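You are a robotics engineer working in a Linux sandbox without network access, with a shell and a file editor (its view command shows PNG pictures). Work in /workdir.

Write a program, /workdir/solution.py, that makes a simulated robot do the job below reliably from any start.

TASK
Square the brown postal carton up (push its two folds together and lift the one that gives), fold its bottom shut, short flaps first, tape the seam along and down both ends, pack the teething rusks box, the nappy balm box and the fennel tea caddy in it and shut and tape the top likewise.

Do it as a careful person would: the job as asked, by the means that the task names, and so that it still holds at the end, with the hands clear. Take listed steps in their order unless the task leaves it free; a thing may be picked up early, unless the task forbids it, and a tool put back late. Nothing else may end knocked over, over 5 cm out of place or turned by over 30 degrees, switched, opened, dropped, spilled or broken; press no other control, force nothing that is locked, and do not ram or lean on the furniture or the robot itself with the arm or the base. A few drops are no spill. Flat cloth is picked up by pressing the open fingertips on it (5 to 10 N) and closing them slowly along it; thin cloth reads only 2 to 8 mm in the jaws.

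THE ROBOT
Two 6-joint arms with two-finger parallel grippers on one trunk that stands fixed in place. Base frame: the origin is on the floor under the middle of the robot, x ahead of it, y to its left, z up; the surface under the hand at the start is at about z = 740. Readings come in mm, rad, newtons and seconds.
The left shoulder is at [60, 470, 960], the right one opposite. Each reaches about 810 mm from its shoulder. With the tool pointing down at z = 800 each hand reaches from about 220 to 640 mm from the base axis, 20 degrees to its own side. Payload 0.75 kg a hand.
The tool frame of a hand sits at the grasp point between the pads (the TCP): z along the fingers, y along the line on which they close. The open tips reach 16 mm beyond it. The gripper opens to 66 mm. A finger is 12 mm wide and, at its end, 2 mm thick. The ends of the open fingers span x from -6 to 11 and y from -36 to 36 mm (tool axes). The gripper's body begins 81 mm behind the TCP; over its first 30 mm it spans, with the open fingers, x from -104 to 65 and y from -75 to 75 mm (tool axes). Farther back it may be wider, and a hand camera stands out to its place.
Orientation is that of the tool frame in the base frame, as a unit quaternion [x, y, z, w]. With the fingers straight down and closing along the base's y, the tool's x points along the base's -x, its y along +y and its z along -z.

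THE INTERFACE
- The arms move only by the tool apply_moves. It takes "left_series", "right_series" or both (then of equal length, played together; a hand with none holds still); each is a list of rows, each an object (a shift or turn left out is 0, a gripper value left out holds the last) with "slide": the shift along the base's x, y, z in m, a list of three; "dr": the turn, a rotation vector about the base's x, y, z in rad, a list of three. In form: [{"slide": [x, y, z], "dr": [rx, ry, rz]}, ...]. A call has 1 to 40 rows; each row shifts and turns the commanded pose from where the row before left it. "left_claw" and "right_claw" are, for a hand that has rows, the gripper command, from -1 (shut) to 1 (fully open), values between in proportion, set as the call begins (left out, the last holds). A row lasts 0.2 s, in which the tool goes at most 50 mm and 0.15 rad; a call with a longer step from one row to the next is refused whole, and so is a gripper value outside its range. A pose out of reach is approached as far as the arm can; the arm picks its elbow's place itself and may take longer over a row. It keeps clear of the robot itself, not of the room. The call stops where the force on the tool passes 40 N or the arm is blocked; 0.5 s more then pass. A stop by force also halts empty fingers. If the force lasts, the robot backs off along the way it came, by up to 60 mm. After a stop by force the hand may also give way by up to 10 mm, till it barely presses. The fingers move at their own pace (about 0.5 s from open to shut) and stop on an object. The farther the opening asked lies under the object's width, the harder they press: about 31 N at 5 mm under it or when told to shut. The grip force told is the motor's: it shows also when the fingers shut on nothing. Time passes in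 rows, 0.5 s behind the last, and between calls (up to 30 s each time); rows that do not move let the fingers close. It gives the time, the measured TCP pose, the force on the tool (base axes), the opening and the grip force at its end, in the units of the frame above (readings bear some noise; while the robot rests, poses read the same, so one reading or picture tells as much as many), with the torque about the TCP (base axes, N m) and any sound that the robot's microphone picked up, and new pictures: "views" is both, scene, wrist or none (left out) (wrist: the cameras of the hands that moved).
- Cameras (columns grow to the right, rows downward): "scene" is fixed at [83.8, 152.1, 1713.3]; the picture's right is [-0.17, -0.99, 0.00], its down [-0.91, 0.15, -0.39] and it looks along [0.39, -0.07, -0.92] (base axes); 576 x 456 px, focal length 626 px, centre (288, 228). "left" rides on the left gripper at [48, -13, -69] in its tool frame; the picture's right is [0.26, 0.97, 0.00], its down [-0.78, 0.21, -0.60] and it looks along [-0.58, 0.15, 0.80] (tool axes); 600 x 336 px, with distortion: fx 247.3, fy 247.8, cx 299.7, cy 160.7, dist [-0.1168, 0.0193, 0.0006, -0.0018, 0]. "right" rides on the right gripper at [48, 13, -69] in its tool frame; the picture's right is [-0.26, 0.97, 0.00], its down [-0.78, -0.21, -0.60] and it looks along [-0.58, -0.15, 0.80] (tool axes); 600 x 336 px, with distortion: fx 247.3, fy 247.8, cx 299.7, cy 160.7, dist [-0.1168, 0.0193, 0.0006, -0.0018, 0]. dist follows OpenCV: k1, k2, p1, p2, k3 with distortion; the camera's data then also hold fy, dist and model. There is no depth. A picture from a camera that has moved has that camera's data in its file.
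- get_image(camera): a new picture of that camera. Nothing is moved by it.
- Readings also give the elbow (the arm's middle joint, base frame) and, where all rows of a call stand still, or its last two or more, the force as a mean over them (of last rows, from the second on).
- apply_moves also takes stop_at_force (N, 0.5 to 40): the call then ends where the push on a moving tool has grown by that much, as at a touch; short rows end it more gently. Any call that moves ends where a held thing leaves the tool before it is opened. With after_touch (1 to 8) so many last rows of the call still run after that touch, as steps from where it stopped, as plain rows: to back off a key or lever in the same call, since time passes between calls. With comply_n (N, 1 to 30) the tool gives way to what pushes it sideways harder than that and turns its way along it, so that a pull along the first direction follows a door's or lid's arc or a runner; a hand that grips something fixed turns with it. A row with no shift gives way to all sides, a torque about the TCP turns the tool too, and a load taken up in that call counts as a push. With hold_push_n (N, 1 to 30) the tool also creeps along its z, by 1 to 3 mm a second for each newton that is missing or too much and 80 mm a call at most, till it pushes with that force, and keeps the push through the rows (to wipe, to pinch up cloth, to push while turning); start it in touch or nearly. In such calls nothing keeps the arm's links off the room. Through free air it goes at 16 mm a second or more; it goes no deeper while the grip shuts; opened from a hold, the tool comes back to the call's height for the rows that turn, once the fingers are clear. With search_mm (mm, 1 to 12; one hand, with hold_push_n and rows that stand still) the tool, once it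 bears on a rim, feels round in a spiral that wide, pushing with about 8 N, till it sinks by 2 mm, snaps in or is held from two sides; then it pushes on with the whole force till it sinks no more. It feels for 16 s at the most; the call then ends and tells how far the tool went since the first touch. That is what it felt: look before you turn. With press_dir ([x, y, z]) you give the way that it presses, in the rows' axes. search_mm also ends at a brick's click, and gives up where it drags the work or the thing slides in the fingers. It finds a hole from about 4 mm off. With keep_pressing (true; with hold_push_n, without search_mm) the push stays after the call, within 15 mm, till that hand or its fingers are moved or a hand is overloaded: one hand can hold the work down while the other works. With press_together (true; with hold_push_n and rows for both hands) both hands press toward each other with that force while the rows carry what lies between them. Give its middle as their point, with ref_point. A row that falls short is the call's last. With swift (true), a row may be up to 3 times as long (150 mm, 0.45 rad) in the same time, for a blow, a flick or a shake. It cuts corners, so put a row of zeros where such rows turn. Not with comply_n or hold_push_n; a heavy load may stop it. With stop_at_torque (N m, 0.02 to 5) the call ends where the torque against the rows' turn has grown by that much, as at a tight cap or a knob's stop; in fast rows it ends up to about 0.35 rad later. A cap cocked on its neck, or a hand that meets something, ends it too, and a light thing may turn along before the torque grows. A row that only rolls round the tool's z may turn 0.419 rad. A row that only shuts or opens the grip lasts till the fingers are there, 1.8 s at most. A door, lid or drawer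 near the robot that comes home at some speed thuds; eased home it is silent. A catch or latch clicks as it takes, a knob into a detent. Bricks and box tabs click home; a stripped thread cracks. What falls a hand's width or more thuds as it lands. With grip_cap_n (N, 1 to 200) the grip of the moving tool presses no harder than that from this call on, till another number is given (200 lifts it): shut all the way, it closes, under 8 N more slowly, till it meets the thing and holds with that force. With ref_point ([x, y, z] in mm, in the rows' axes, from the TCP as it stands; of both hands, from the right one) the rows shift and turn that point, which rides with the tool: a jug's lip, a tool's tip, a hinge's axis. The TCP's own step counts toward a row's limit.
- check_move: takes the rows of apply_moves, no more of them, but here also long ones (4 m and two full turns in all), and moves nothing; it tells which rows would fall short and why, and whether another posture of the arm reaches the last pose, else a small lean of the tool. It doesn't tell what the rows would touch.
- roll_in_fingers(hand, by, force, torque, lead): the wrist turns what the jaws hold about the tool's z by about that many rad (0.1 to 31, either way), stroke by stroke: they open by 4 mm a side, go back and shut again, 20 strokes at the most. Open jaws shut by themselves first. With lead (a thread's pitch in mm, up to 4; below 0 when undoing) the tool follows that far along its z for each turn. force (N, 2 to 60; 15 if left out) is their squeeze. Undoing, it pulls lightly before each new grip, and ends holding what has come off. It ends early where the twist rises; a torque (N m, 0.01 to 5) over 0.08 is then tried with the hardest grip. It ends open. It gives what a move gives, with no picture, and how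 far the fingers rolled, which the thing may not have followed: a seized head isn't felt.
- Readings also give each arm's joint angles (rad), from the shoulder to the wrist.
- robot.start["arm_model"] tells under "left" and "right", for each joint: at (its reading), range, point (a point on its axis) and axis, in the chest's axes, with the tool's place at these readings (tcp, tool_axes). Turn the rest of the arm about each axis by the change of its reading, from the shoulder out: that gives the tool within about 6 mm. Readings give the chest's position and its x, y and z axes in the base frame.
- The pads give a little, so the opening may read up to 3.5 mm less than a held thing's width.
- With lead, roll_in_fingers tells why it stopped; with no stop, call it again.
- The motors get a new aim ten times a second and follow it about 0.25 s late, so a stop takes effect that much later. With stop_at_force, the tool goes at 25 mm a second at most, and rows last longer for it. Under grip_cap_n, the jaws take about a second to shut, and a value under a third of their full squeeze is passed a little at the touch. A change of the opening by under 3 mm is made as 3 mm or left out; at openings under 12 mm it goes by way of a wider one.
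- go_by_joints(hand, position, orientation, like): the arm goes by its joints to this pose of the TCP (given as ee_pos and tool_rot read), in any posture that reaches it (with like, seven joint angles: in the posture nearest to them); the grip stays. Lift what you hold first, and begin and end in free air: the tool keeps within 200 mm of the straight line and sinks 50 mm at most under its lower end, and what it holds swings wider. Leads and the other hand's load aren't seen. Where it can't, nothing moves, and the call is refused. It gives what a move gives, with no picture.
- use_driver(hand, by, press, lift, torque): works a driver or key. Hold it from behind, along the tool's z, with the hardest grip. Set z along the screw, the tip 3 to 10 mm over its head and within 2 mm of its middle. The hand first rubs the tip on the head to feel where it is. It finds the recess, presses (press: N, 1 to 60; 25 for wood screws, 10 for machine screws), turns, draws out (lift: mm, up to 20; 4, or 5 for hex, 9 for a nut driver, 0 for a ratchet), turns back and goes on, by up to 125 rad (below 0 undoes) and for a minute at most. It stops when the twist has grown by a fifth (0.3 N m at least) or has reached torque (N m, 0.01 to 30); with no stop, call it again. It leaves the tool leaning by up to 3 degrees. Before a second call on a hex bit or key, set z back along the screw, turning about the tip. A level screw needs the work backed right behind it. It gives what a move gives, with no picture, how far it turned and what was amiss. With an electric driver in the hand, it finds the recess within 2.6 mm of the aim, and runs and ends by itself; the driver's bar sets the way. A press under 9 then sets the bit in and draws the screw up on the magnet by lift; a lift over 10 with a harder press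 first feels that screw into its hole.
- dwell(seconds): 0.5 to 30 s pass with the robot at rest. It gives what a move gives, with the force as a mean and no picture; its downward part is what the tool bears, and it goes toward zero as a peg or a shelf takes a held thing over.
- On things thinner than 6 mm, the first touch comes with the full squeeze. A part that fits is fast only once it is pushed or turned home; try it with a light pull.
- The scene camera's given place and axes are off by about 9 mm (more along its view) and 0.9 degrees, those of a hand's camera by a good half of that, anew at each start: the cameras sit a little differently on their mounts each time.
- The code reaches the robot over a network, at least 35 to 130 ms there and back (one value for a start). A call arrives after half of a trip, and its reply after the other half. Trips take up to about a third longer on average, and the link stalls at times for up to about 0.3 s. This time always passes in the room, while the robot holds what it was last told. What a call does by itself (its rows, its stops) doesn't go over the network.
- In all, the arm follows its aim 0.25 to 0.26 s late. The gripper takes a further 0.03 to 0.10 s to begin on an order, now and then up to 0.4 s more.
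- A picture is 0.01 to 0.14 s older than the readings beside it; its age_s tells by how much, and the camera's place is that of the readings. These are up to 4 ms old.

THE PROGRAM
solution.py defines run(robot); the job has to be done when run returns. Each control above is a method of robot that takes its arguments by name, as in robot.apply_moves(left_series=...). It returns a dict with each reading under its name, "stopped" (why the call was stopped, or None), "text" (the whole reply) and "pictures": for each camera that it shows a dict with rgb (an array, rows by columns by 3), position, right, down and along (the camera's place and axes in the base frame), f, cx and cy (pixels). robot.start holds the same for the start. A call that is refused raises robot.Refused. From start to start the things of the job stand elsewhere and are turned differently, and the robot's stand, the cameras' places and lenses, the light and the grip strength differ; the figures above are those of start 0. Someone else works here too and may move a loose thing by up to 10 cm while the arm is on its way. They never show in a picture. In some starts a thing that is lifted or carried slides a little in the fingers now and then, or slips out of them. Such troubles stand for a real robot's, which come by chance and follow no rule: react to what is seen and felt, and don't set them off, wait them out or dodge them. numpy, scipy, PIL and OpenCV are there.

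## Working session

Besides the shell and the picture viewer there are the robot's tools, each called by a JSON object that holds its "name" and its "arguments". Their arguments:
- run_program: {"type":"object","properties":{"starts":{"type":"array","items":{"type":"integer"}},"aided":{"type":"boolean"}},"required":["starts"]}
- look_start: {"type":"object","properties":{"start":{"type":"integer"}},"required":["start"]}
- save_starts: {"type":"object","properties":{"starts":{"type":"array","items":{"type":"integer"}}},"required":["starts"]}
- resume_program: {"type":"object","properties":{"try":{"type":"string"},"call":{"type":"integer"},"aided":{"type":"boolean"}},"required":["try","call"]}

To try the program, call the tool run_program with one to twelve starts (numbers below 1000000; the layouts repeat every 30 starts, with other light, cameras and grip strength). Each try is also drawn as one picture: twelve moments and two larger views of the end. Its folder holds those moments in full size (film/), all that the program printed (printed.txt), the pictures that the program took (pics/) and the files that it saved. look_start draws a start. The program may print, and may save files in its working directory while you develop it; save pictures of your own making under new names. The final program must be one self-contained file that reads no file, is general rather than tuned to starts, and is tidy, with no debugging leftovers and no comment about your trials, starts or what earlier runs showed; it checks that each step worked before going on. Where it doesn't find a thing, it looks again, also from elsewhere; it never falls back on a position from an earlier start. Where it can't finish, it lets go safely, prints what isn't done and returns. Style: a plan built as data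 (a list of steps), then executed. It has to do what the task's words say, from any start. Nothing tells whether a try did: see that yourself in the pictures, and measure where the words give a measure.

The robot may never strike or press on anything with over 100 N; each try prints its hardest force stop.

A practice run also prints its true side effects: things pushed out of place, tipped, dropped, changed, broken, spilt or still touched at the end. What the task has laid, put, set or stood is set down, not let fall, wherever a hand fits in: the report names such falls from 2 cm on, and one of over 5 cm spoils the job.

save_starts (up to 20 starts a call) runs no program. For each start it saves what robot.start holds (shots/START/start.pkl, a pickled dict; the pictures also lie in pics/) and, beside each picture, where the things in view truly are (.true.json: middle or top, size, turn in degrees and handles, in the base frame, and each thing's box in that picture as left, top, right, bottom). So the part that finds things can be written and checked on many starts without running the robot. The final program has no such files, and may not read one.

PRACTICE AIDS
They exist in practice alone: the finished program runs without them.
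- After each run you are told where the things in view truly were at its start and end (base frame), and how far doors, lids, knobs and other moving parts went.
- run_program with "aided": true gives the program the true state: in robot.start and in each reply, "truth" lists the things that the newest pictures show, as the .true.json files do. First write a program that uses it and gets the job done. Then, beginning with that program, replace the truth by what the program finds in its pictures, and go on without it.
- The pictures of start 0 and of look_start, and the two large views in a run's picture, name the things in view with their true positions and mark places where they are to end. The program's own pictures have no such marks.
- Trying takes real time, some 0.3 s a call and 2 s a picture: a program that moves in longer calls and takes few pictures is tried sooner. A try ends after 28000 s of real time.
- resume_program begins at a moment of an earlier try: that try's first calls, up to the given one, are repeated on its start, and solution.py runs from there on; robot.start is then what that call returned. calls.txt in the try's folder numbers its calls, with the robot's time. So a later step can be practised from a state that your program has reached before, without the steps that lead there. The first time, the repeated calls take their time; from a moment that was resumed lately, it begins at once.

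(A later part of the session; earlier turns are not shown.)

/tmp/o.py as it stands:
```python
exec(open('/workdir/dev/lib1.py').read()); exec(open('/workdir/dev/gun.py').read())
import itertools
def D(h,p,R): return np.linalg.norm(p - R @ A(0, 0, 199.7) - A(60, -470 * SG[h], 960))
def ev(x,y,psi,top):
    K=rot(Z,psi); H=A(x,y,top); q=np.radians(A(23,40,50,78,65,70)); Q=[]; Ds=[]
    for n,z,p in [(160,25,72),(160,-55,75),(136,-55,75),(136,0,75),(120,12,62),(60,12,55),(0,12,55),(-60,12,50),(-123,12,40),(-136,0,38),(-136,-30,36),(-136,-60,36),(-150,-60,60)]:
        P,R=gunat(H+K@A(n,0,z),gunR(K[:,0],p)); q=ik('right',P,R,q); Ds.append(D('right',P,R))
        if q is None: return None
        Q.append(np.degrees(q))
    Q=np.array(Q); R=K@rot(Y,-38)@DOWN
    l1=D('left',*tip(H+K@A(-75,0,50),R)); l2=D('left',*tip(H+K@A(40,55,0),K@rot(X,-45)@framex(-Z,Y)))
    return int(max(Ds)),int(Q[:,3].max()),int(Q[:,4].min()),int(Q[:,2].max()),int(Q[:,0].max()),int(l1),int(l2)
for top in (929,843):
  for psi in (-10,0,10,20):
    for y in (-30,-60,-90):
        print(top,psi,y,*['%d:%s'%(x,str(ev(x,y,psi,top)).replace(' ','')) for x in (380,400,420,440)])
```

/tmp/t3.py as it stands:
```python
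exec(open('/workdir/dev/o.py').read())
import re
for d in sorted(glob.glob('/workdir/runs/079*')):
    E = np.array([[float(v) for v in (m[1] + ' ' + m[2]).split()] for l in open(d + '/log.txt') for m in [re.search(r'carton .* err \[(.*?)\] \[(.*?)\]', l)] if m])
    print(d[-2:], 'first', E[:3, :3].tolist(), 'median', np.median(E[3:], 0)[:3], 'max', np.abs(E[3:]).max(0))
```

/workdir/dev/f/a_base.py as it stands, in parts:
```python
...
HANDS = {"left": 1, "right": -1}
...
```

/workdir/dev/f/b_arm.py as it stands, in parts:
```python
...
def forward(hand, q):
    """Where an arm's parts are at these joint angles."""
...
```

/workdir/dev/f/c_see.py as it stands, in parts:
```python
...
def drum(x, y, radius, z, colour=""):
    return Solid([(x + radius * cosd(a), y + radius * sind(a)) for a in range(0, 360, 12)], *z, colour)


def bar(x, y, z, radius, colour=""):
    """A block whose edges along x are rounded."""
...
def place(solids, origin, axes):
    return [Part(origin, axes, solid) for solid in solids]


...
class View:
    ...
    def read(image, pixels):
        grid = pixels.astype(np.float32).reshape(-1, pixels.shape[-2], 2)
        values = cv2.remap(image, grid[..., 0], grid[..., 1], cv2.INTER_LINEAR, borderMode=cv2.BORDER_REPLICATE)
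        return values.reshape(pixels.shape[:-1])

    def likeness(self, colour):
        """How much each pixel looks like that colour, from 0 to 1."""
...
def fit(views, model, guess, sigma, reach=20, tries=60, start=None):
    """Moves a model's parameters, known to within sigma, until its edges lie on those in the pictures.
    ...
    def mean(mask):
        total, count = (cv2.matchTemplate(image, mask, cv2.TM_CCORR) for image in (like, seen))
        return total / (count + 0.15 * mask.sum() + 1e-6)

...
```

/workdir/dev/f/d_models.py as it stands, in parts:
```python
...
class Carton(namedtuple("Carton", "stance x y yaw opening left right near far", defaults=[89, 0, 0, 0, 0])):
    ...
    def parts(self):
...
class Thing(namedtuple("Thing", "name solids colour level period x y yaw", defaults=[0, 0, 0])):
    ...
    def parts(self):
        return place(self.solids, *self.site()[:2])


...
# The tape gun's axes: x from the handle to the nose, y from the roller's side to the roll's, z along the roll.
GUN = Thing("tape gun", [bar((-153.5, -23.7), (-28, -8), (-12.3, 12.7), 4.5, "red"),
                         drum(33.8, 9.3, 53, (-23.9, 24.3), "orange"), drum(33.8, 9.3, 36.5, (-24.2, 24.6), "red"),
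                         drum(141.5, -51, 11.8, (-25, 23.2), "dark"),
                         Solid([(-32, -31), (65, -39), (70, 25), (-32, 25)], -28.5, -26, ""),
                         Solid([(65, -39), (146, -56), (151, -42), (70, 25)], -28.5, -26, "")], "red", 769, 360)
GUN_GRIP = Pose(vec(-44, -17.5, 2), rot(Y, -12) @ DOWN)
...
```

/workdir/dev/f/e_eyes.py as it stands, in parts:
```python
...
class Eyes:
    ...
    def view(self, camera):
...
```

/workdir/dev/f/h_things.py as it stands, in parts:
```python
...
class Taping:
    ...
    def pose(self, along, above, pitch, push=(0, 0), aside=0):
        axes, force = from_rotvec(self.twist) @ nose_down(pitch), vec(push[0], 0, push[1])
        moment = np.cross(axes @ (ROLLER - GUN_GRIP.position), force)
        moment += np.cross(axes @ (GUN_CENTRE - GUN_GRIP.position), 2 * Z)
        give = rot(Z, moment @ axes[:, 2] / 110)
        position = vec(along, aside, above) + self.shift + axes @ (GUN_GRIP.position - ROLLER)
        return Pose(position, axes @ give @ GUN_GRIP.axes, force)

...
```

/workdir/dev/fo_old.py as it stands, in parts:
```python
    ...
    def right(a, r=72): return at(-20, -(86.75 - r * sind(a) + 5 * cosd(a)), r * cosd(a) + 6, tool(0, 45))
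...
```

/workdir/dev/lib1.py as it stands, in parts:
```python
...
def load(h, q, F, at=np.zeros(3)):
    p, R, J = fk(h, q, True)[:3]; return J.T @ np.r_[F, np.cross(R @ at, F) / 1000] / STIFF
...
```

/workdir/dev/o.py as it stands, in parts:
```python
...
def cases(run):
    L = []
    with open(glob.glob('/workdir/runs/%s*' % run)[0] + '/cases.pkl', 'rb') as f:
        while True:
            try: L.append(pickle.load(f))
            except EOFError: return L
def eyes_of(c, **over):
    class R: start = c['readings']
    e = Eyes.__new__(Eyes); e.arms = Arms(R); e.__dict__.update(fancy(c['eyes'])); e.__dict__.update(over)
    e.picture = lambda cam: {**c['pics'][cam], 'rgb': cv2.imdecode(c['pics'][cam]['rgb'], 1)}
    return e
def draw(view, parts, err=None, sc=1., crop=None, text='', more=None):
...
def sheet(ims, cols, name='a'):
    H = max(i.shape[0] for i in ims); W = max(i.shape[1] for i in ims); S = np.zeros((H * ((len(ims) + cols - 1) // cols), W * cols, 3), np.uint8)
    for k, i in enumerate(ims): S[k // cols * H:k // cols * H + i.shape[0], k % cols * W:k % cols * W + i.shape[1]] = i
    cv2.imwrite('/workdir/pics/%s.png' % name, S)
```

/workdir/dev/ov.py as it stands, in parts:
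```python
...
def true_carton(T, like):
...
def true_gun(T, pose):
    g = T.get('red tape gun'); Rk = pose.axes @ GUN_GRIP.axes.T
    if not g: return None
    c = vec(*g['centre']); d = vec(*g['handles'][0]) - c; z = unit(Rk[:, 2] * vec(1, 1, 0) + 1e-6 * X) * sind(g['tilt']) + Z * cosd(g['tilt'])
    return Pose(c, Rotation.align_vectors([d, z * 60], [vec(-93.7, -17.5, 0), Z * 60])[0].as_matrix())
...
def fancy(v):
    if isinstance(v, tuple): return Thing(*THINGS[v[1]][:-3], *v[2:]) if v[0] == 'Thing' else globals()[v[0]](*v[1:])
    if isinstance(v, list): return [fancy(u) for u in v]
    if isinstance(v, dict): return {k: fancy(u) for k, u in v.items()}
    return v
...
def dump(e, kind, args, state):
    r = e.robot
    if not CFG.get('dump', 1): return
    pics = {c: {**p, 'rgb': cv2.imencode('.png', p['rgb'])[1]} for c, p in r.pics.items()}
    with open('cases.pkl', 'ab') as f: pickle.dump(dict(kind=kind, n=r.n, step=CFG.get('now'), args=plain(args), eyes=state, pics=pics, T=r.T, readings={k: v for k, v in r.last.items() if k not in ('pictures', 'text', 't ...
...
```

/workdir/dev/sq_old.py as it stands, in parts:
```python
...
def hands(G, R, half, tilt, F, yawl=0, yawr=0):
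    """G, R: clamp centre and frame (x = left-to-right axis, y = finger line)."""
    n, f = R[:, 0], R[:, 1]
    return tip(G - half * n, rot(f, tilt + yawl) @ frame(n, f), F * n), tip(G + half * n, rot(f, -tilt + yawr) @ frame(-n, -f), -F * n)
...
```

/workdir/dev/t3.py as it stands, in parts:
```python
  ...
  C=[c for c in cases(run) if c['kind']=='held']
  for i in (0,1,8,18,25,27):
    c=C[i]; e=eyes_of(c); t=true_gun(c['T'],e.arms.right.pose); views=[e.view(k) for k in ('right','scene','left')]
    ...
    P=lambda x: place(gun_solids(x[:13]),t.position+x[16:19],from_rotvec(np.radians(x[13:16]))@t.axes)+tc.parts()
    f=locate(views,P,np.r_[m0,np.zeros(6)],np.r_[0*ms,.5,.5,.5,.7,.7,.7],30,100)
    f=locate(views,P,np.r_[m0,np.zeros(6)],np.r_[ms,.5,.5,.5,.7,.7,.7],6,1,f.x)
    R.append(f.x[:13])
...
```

```bash
cd /workdir; cat > dev/t6.py <<'E'
exec(open('/workdir/dev/o.py').read())
for run in ('30','31','37','42','43','49'):
  C=[c for c in cases('079_start'+run) if c['kind']=='held']; last=-99; p=-1; A=[];b=[]
  for c in C:
    e=eyes_of(c); h=e.arms.right; pose=h.pose; t=true_gun(c['T'],pose)
    if c['n']-last>20: p+=1
    last=c['n']
    if not t: continue
    Rk=pose.axes@GUN_GRIP.axes.T; J=forward('right',h.joints).jacobian
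    d=t.position+t.axes@GUN_GRIP.position-pose.position; r=np.degrees(Rk.T@np.cross(Rk[:,2],t.axes[:,2]))[:2]
    M=np.zeros((5,16)); M[:3,:6]=J[:3]*17.45; M[3:,:6]=(Rk.T@J[3:])[:2]; M[:3,6+5*p:9+5*p]=Rk; M[3:,9+5*p:11+5*p]=np.eye(2)
    A.append(M); b.append(np.r_[d,r])
  A=np.concatenate(A); b=np.concatenate(b); S=np.r_[[3]*6,[4,1,4,2,2]*2]
  x=np.linalg.solve(A.T@A/4+np.diag(1/S**2.),A.T@b/4); res=(b-A@x).reshape(-1,5)
  print(run,'dq',x[:6],'inhand',x[6:11],x[11:],'raw',np.sqrt((b.reshape(-1,5)**2).mean(0)),'res',res.std(0))
E
python3 dev/t6.py | sed 's/  */ /g; s/\[ /[/g'
```

```text
30 dq [0. -0.1 0.2 -0.2 -0. 0. ] inhand [0.8 -0.1 -1. -0. -0.2] [2. -0.2 -1.5 -0. -0.4] raw [1. 1. 2.4 0.4 0.6] res [0.6 0.4 0.9 0.3 0.5]
31 dq [0. 0. 0.2 -0.1 0.3 0.3] inhand [3.2 -0.2 -1.4 -0. -0.2] [2.6 -0. -0.3 0.6 1.4] raw [1.1 1. 4.1 0.6 1.2] res [0.6 0.5 1. 0.4 0.7]
37 dq [0.6 -0.3 0.7 -2.2 -0.4 0.9] inhand [10. -0.6 -4.6 0.8 0.8] [5.3 -0.9 -3.7 1.2 0.9] raw [5.2 5.6 15.1 0.7 1.4] res [1.1 0.7 1.3 0.6 0.6]
42 dq [0.3 -0.2 0.8 -1.2 -2.2 0.1] inhand [-4.4 -2.5 -6.7 -0.4 1.1] [-1. -2.6 -5.4 0.6 3.2] raw [5.1 4.8 10. 1.2 1.6] res [1.2 1. 1.5 0.8 1.3]
43 dq [-0.6 -0.5 0.1 2.1 0.7 -0. ] inhand [5.9 1.1 2. 0.4 2.3] [5. 0.6 1.9 -0.3 1.4] raw [8.5 3.8 5.5 1.8 3.3] res [1.1 0.6 1.3 0.5 0.6]
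49 dq [0.4 0.8 -0.5 -0.4 0.1 0.3] inhand [-0.9 0.3 0.2 0.7 -0.3] [0. 0. 0. 0. 0.] raw [1.1 3.7 5. 0.2 1.6] res [0.5 0.5 0.8 0.1 1.4]
```

```bash
cd /workdir; cat > dev/t7.py <<'E'
exec(open('/workdir/dev/o.py').read())
ims=[]
for run,i in (('43',14),('43',22),('42',14),('42',22),('37',14),('37',22)):
    c=[c for c in cases('079_start'+run) if c['kind']=='held'][i]; e=eyes_of(c); t=true_gun(c['T'],e.arms.right.pose); v=e.view('scene')
    P=place(GUN.solids,t.position,t.axes)
    im=draw(v,P,None,2.5,(500,400),i); ims.append(im)
    if i==14 or 1:
      w=e.view('scene'); L=np.stack([v.likeness('kraft'),v.likeness('orange'),v.likeness('red')],-1)[...,::-1]; w.rgb=(L*255).astype(np.uint8)
      ims.append(draw(w,P,None,2.5,(500,400),i))
sheet([cv2.resize(i,None,fx=.75,fy=.75,interpolation=cv2.INTER_AREA) for i in ims],4)
E
python3 dev/t7.py
```

```text
(no output)
```

View /workdir/pics/a.png

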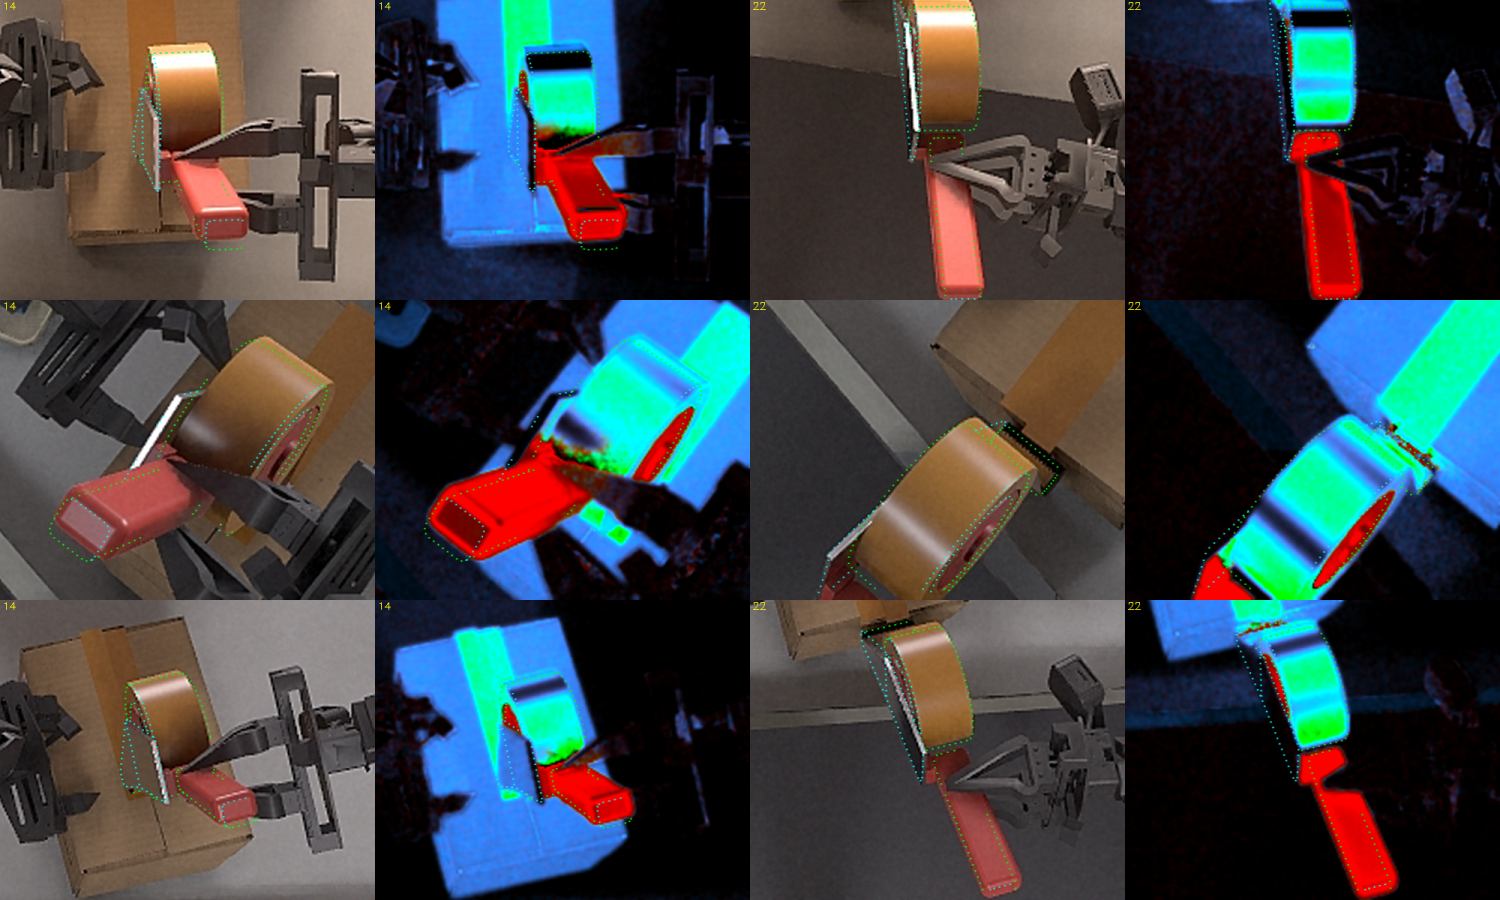

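```bash
cd /workdir; sed -i 's/m0=vec(.*/m0=vec(-153.5,-24.3,-28.3,-8,-16.5,16.5,5,33.8,9.3,53,-24,24.3,36.5)/; s/for i in (0,1,8,18,25,27)/for i in (1,8,18,21,25,27)/; s/np.r_\[0\*ms,.5,.5,.5,.7,.7,.7\]/np.r_[0*ms,.5,.5,.5,2,2,2]/; s/np.r_\[ms,.5,.5,.5,.7,.7,.7\],6,1/np.r_[ms,.5,.5,.5,2,2,2],10,10/' dev/t3.py; python3 dev/t3.py > /tmp/a.txt &
cat > dev/t8.py <<'E'
exec(open('/workdir/dev/o.py').read())
out={}
for run in ('30','31','37','42','43','49'):
  for c in cases('079_start'+run):
    if c['kind']!='carton' or not fancy(c['args'])[1]: continue
    e=eyes_of(c); ex=fancy(c['args'])[0][0]; t=true_carton(c['T'],ex)
    if not t or np.isnan(t[1:]).any(): continue
    P=t.parts()
    for n in HANDS:
        v=e.view(n); f=fit([v],lambda x:[(P,x)],np.zeros(6),[2.5]*3+[8]*3,45,150); f=fit([v],lambda x:[(P,x)],np.zeros(6),[2.5]*3+[8]*3,6,1,f.x)
        out.setdefault((run,n),[]).append((c['step'],e.arms.hands[n].joints,e.arms.hands[n].pose.axes,f.x,f.spread,f.found[0]))
pickle.dump(out,open('/tmp/camerr.pkl','wb'))
for k in (('37','right'),('43','left')):
    for r in out[k]: print(k,r[0][:12],r[3],r[4],'%.1f'%r[5])
E
python3 dev/t8.py | sed 's/  */ /g; s/\[ /[/g'; wait; tail -2 /tmp/a.txt
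```

```text
('37', 'right') survey [-0.6 -2. 0.8 2.8 -1.3 2.5] [1.1 0.7 0.5 2.4 4.8 3.4] 1.0
('37', 'right') drag_into_re [-0.4 0.5 1.9 -2.9 -0.7 -0.1] [1.7 1.7 1. 4.7 5. 3.6] 0.8
('37', 'right') square_up [-1.3 -0.3 1.9 -0.2 -0. 0.1] [1.1 1.8 0.8 6.1 1.7 6.3] 0.9
('37', 'right') stand_up [1.1 -0.3 4.2 -1.8 10.3 4.1] [0.2 0.3 0.3 4.5 1.1 1.6] 0.8
('37', 'right') spread_long_ [-1.5 -0.3 1.2 -3. 1. -7.4] [0.4 0.4 0.3 0.7 1.7 1. ] 0.9
('37', 'right') fold_bottom_ [-2.5 -1.1 -0.7 2.5 0. -2.5] [0.2 0.4 0.3 1.6 0.5 1. ] 0.9
('37', 'right') fold_bottom_ [-2. -1.6 -0.5 0.6 -2.4 -3.6] [0.3 0.8 0.3 2.7 0.9 1. ] 0.9
('37', 'right') slide [-1.5 -0.5 0.4 -2.2 0.1 -7.3] [0.8 0.5 0.2 0.7 2.1 3.4] 1.0
('37', 'right') fold_bottom_ [-2.8 -0.4 -0.1 -0.8 -0.4 -3.2] [0.2 0.7 0.5 3.7 1.1 1.1] 0.9
('37', 'right') tip_over [-2.5 0.6 1.6 -7.4 1.7 -7.1] [0.4 0.3 1.2 3.8 1.4 1.3] 0.8
('37', 'right') set_upright [-0.9 -1.1 4.3 -5.4 13. 7.9] [0.5 1.3 0.4 2.7 0.9 4.2] 0.9
('37', 'right') slide [-1.1 -1.2 0.5 1.9 -0. -1.1] [0.2 1.1 0.4 3.6 0.7 2.2] 1.0
('37', 'right') fold_top_sho [-1.8 -0.9 -0.7 -2.6 -0.6 -3.8] [0.6 0.3 0.3 1.1 1.9 1.5] 0.8
('37', 'right') fold_top_sho [-1.7 -1.8 -0.5 0.5 1.1 -2.6] [1.3 1.1 0.5 3.1 3.8 0.5] 1.0
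('37', 'right') slide [-0.9 -1.6 0.9 0.4 -0.4 1. ] [0.5 1. 0.4 3.1 2. 1.9] 1.0
('37', 'right') fold_top_lon [-3.1 -0.3 0.7 -1.3 1.9 -6.6] [0.3 0.7 0.4 3.3 1.2 1.3] 1.0
('43', 'left') survey [0. -0.4 -1.7 -1.5 -1. 2.7] [1.1 0.7 0.4 2.4 4.5 3.1] 1.0
('43', 'left') drag_into_re [-0.1 0.5 -1.6 1.1 -0.5 -0.6] [2.1 2. 1.2 4.2 5. 7.4] 1.0
('43', 'left') square_up [-0.2 -0.1 -1.5 -1.3 -2.6 1.1] [1.3 1.9 1. 5.4 2.1 7.1] 0.9
('43', 'left') stand_up [0.9 0.1 -0.7 -5.4 -2.9 2.3] [0.3 0.3 0.3 4.8 0.7 1.6] 0.7
('43', 'left') spread_long_ [-0.1 -0.1 -2.6 3.9 -1.6 3.8] [0.8 0.3 0.3 0.5 4.9 1. ] 0.9
('43', 'left') fold_bottom_ [0.2 -0.6 -1.5 1. -0.1 2.2] [0.2 0.4 0.3 1.4 0.6 1. ] 0.9
('43', 'left') fold_bottom_ [-0.1 -1. -1.1 -2. 2. -0.1] [0.3 0.7 0.4 2.5 1.1 1.1] 1.0
('43', 'left') slide [0.8 0.3 -1.9 -0.8 0.7 -0.2] [1.3 0.2 0.4 0.6 3.6 2.8] 0.8
('43', 'left') fold_bottom_ [0.2 -0.6 -1.6 2.1 -0.3 0.9] [0.2 0.8 0.6 4.1 0.9 1.3] 0.9
('43', 'left') tip_over [-0.3 -0.4 -0. -1. -3.4 -0.2] [0.7 0.6 1.6 5.4 4. 2.3] 0.6
('43', 'left') set_upright [2.3 0.4 -0.1 -4.4 -4.7 4.4] [0.5 1.2 0.4 2.8 0.8 4.2] 1.0
('43', 'left') slide [0.5 -0.9 -1.4 -1.6 -1.1 2.1] [0.2 1.1 0.5 3.9 0.8 1.8] 1.0
('43', 'left') fold_top_sho [-0.2 -0. -0.4 -0.5 -1.6 4.9] [0.7 0.5 0.4 1.4 2.3 1. ] 0.8
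('43', 'left') fold_top_sho [0.4 0.4 -1.2 1.1 -2.6 4.4] [0.7 0.6 0.3 1.6 2.2 0.6] 1.0
('43', 'left') slide [-0.6 -1.4 -1.2 -2.5 -0.4 -0.5] [0.5 1. 0.5 3.6 1.4 1.8] 0.9
('43', 'left') fold_top_lon [0.3 0.1 -1.6 -1.8 -1. 3.8] [1. 0.4 0.8 1.3 4.8 1.3] 0.9
[-153.5  -24.5  -28.3   -7.5  -16.6   16.3    4.9   34.2    9.4   53.2  -23.9   24.4   36.5]
[0.1 0.5 0.4 0.7 0.3 0.4 0.5 0.3 0.3 0.2 0.2 0.3 0.2]
```

```bash
cd /workdir; python3 - <<'E'
p='dev/f/d_models.py'; s=open(p).read()
s=s.replace('bar((-153.5, -23.7), (-28, -8), (-12.3, 12.7), 4.5, "red")','bar((-153.5, -24.3), (-28.2, -7.6), (-16.5, 16.5), 5, "red")').replace('drum(33.8, 9.3,','drum(34, 9.4,')
open(p,'w').write(s)
E
cat > dev/t9.py <<'E'
exec(open('/workdir/dev/o.py').read())
out=pickle.load(open('/tmp/camerr.pkl','rb'))
def S(n,q,A):
    a=forward(n,q); J=a.jacobian; M=np.zeros((6,15)); M[:3,:6]=J[3:]; M[3:,:6]=J[:3]*17.45; M[:3,6:9]=A; M[3:,9:12]=A; M[3:,12:15]=np.eye(3); return M
for name,P in (('none',[1e-3]*15),('tool only',[1e-3]*6+[2]*3+[3]*3+[1e-3]*3),('joints',[.6]*3+[1.5]*3+[.4]*3+[1e-3]*6),('joints+tool',[.6]*3+[1.5]*3+[.4]*3+[3]*3+[1e-3]*3),('joints+base',[.6]*3+[1.5]*3+[.4]*3+[1e-3]*3+[5]*3)):
  R=[];XS=[]
  for (run,n),L in out.items():
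    L=[r for r in L if r[5]>.7]
    A=np.concatenate([S(n,r[1],r[2]) for r in L]); b=np.concatenate([r[3] for r in L]); w=1/np.concatenate([np.hypot(r[4],[.2]*3+[.7]*3) for r in L])
    ww=w
    for _ in range(5):
        x=np.linalg.solve((A.T*ww**2)@A+np.diag(1/np.array(P)**2),(A.T*ww**2)@b); z=(b-A@x)*w; ww=w/np.sqrt(1+(z/2)**2)
    R.append(z.reshape(-1,6)); XS.append(x)
    if name=='joints+tool': print(run,n,x[:12])
  R=np.concatenate(R); print(name,'median|z|',np.round(np.median(np.abs(R),0)*148),'rms',np.round(R.std(0)*100), 'x rms',np.sqrt((np.array(XS)**2).mean(0)))
E
python3 dev/t9.py | sed 's/  */ /g; s/\[ /[/g'
```

```text
none median|z| [210. 151. 218. 81. 130. 143.] rms [274. 232. 331. 125. 237. 183.] x rms [0. 0. 0. 0. 0. 0. 0. 0. 0. 0. 0. 0. 0. 0. 0.]
tool only median|z| [119. 101. 114. 80. 119. 131.] rms [209. 200. 224. 119. 200. 137.] x rms [0. 0. 0. 0. 0. 0. 0.7 0.8 1.5 1.7 1.6 1.9 0. 0. 0. ]
joints median|z| [58. 68. 57. 64. 74. 73.] rms [99. 87. 101. 112. 91. 102.] x rms [0.5 0.3 0.4 1.2 1.2 1.2 0.3 0.1 0.1 0. 0. 0. 0. 0. 0. ]
30 left [0.1 -0.1 0.1 -0.2 -0.2 0.5 -0.3 -0. -0. -0.2 0.4 -1.4]
30 right [0.1 0.1 -0.1 -0.3 0.1 0.3 -0. 0.1 0. -0. 0.4 -1.2]
31 left [-0.1 -0.3 0.2 0.9 -0.6 2. -0.1 0.1 -0.1 -0.4 1. -1.6]
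31 right [0.1 0.3 -0.3 -0.6 0.4 0.6 0.6 -0.1 0. 0.4 0.7 -1.1]
37 left [0.7 0.1 -0.1 -1.7 -0.4 0.2 0. -0.3 -0. 0.6 0.5 -0.5]
37 right [0.9 0. -0. -2.6 -0.4 1. -0.5 -0.2 0.1 0.7 0.1 -0. ]
42 left [-0.1 -0. 0.1 0.8 -0.9 2. -0. -0.1 -0.1 0.8 0.6 -1.4]
42 right [0.7 -0.9 1.1 -1. -3.1 0.2 0. -0. 0. 0.2 1.4 0.8]
43 left [0.2 0. -0.4 -0.3 0.1 -1.2 -0.2 -0. 0.1 0. -0.2 -1.2]
43 right [-0.8 0. -0.2 1.8 1. -0.9 0.1 -0.1 -0.1 -1.3 0.2 -0.9]
49 left [-0.3 -0.1 -0.2 1.1 -0.3 2.2 -0.2 -0.1 -0.2 0.8 0.8 0. ]
49 right [0.7 -0.5 0.6 -0.4 -2.1 -1.3 0.2 -0.2 -0.1 0.5 1.1 -1.6]
joints+tool median|z| [57. 61. 59. 65. 65. 79.] rms [98. 86. 101. 92. 90. 100.] x rms [0.5 0.3 0.4 1.2 1.2 1.2 0.3 0.1 0.1 0.6 0.7 1.1 0. 0. 0. ]
joints+base median|z| [62. 59. 59. 57. 67. 63.] rms [89. 83. 98. 104. 84. 94.] x rms [0.5 0.2 0.2 1.2 1.2 1.2 0.3 0.1 0.1 0. 0. 0. 2.6 1.7 2.2]
```

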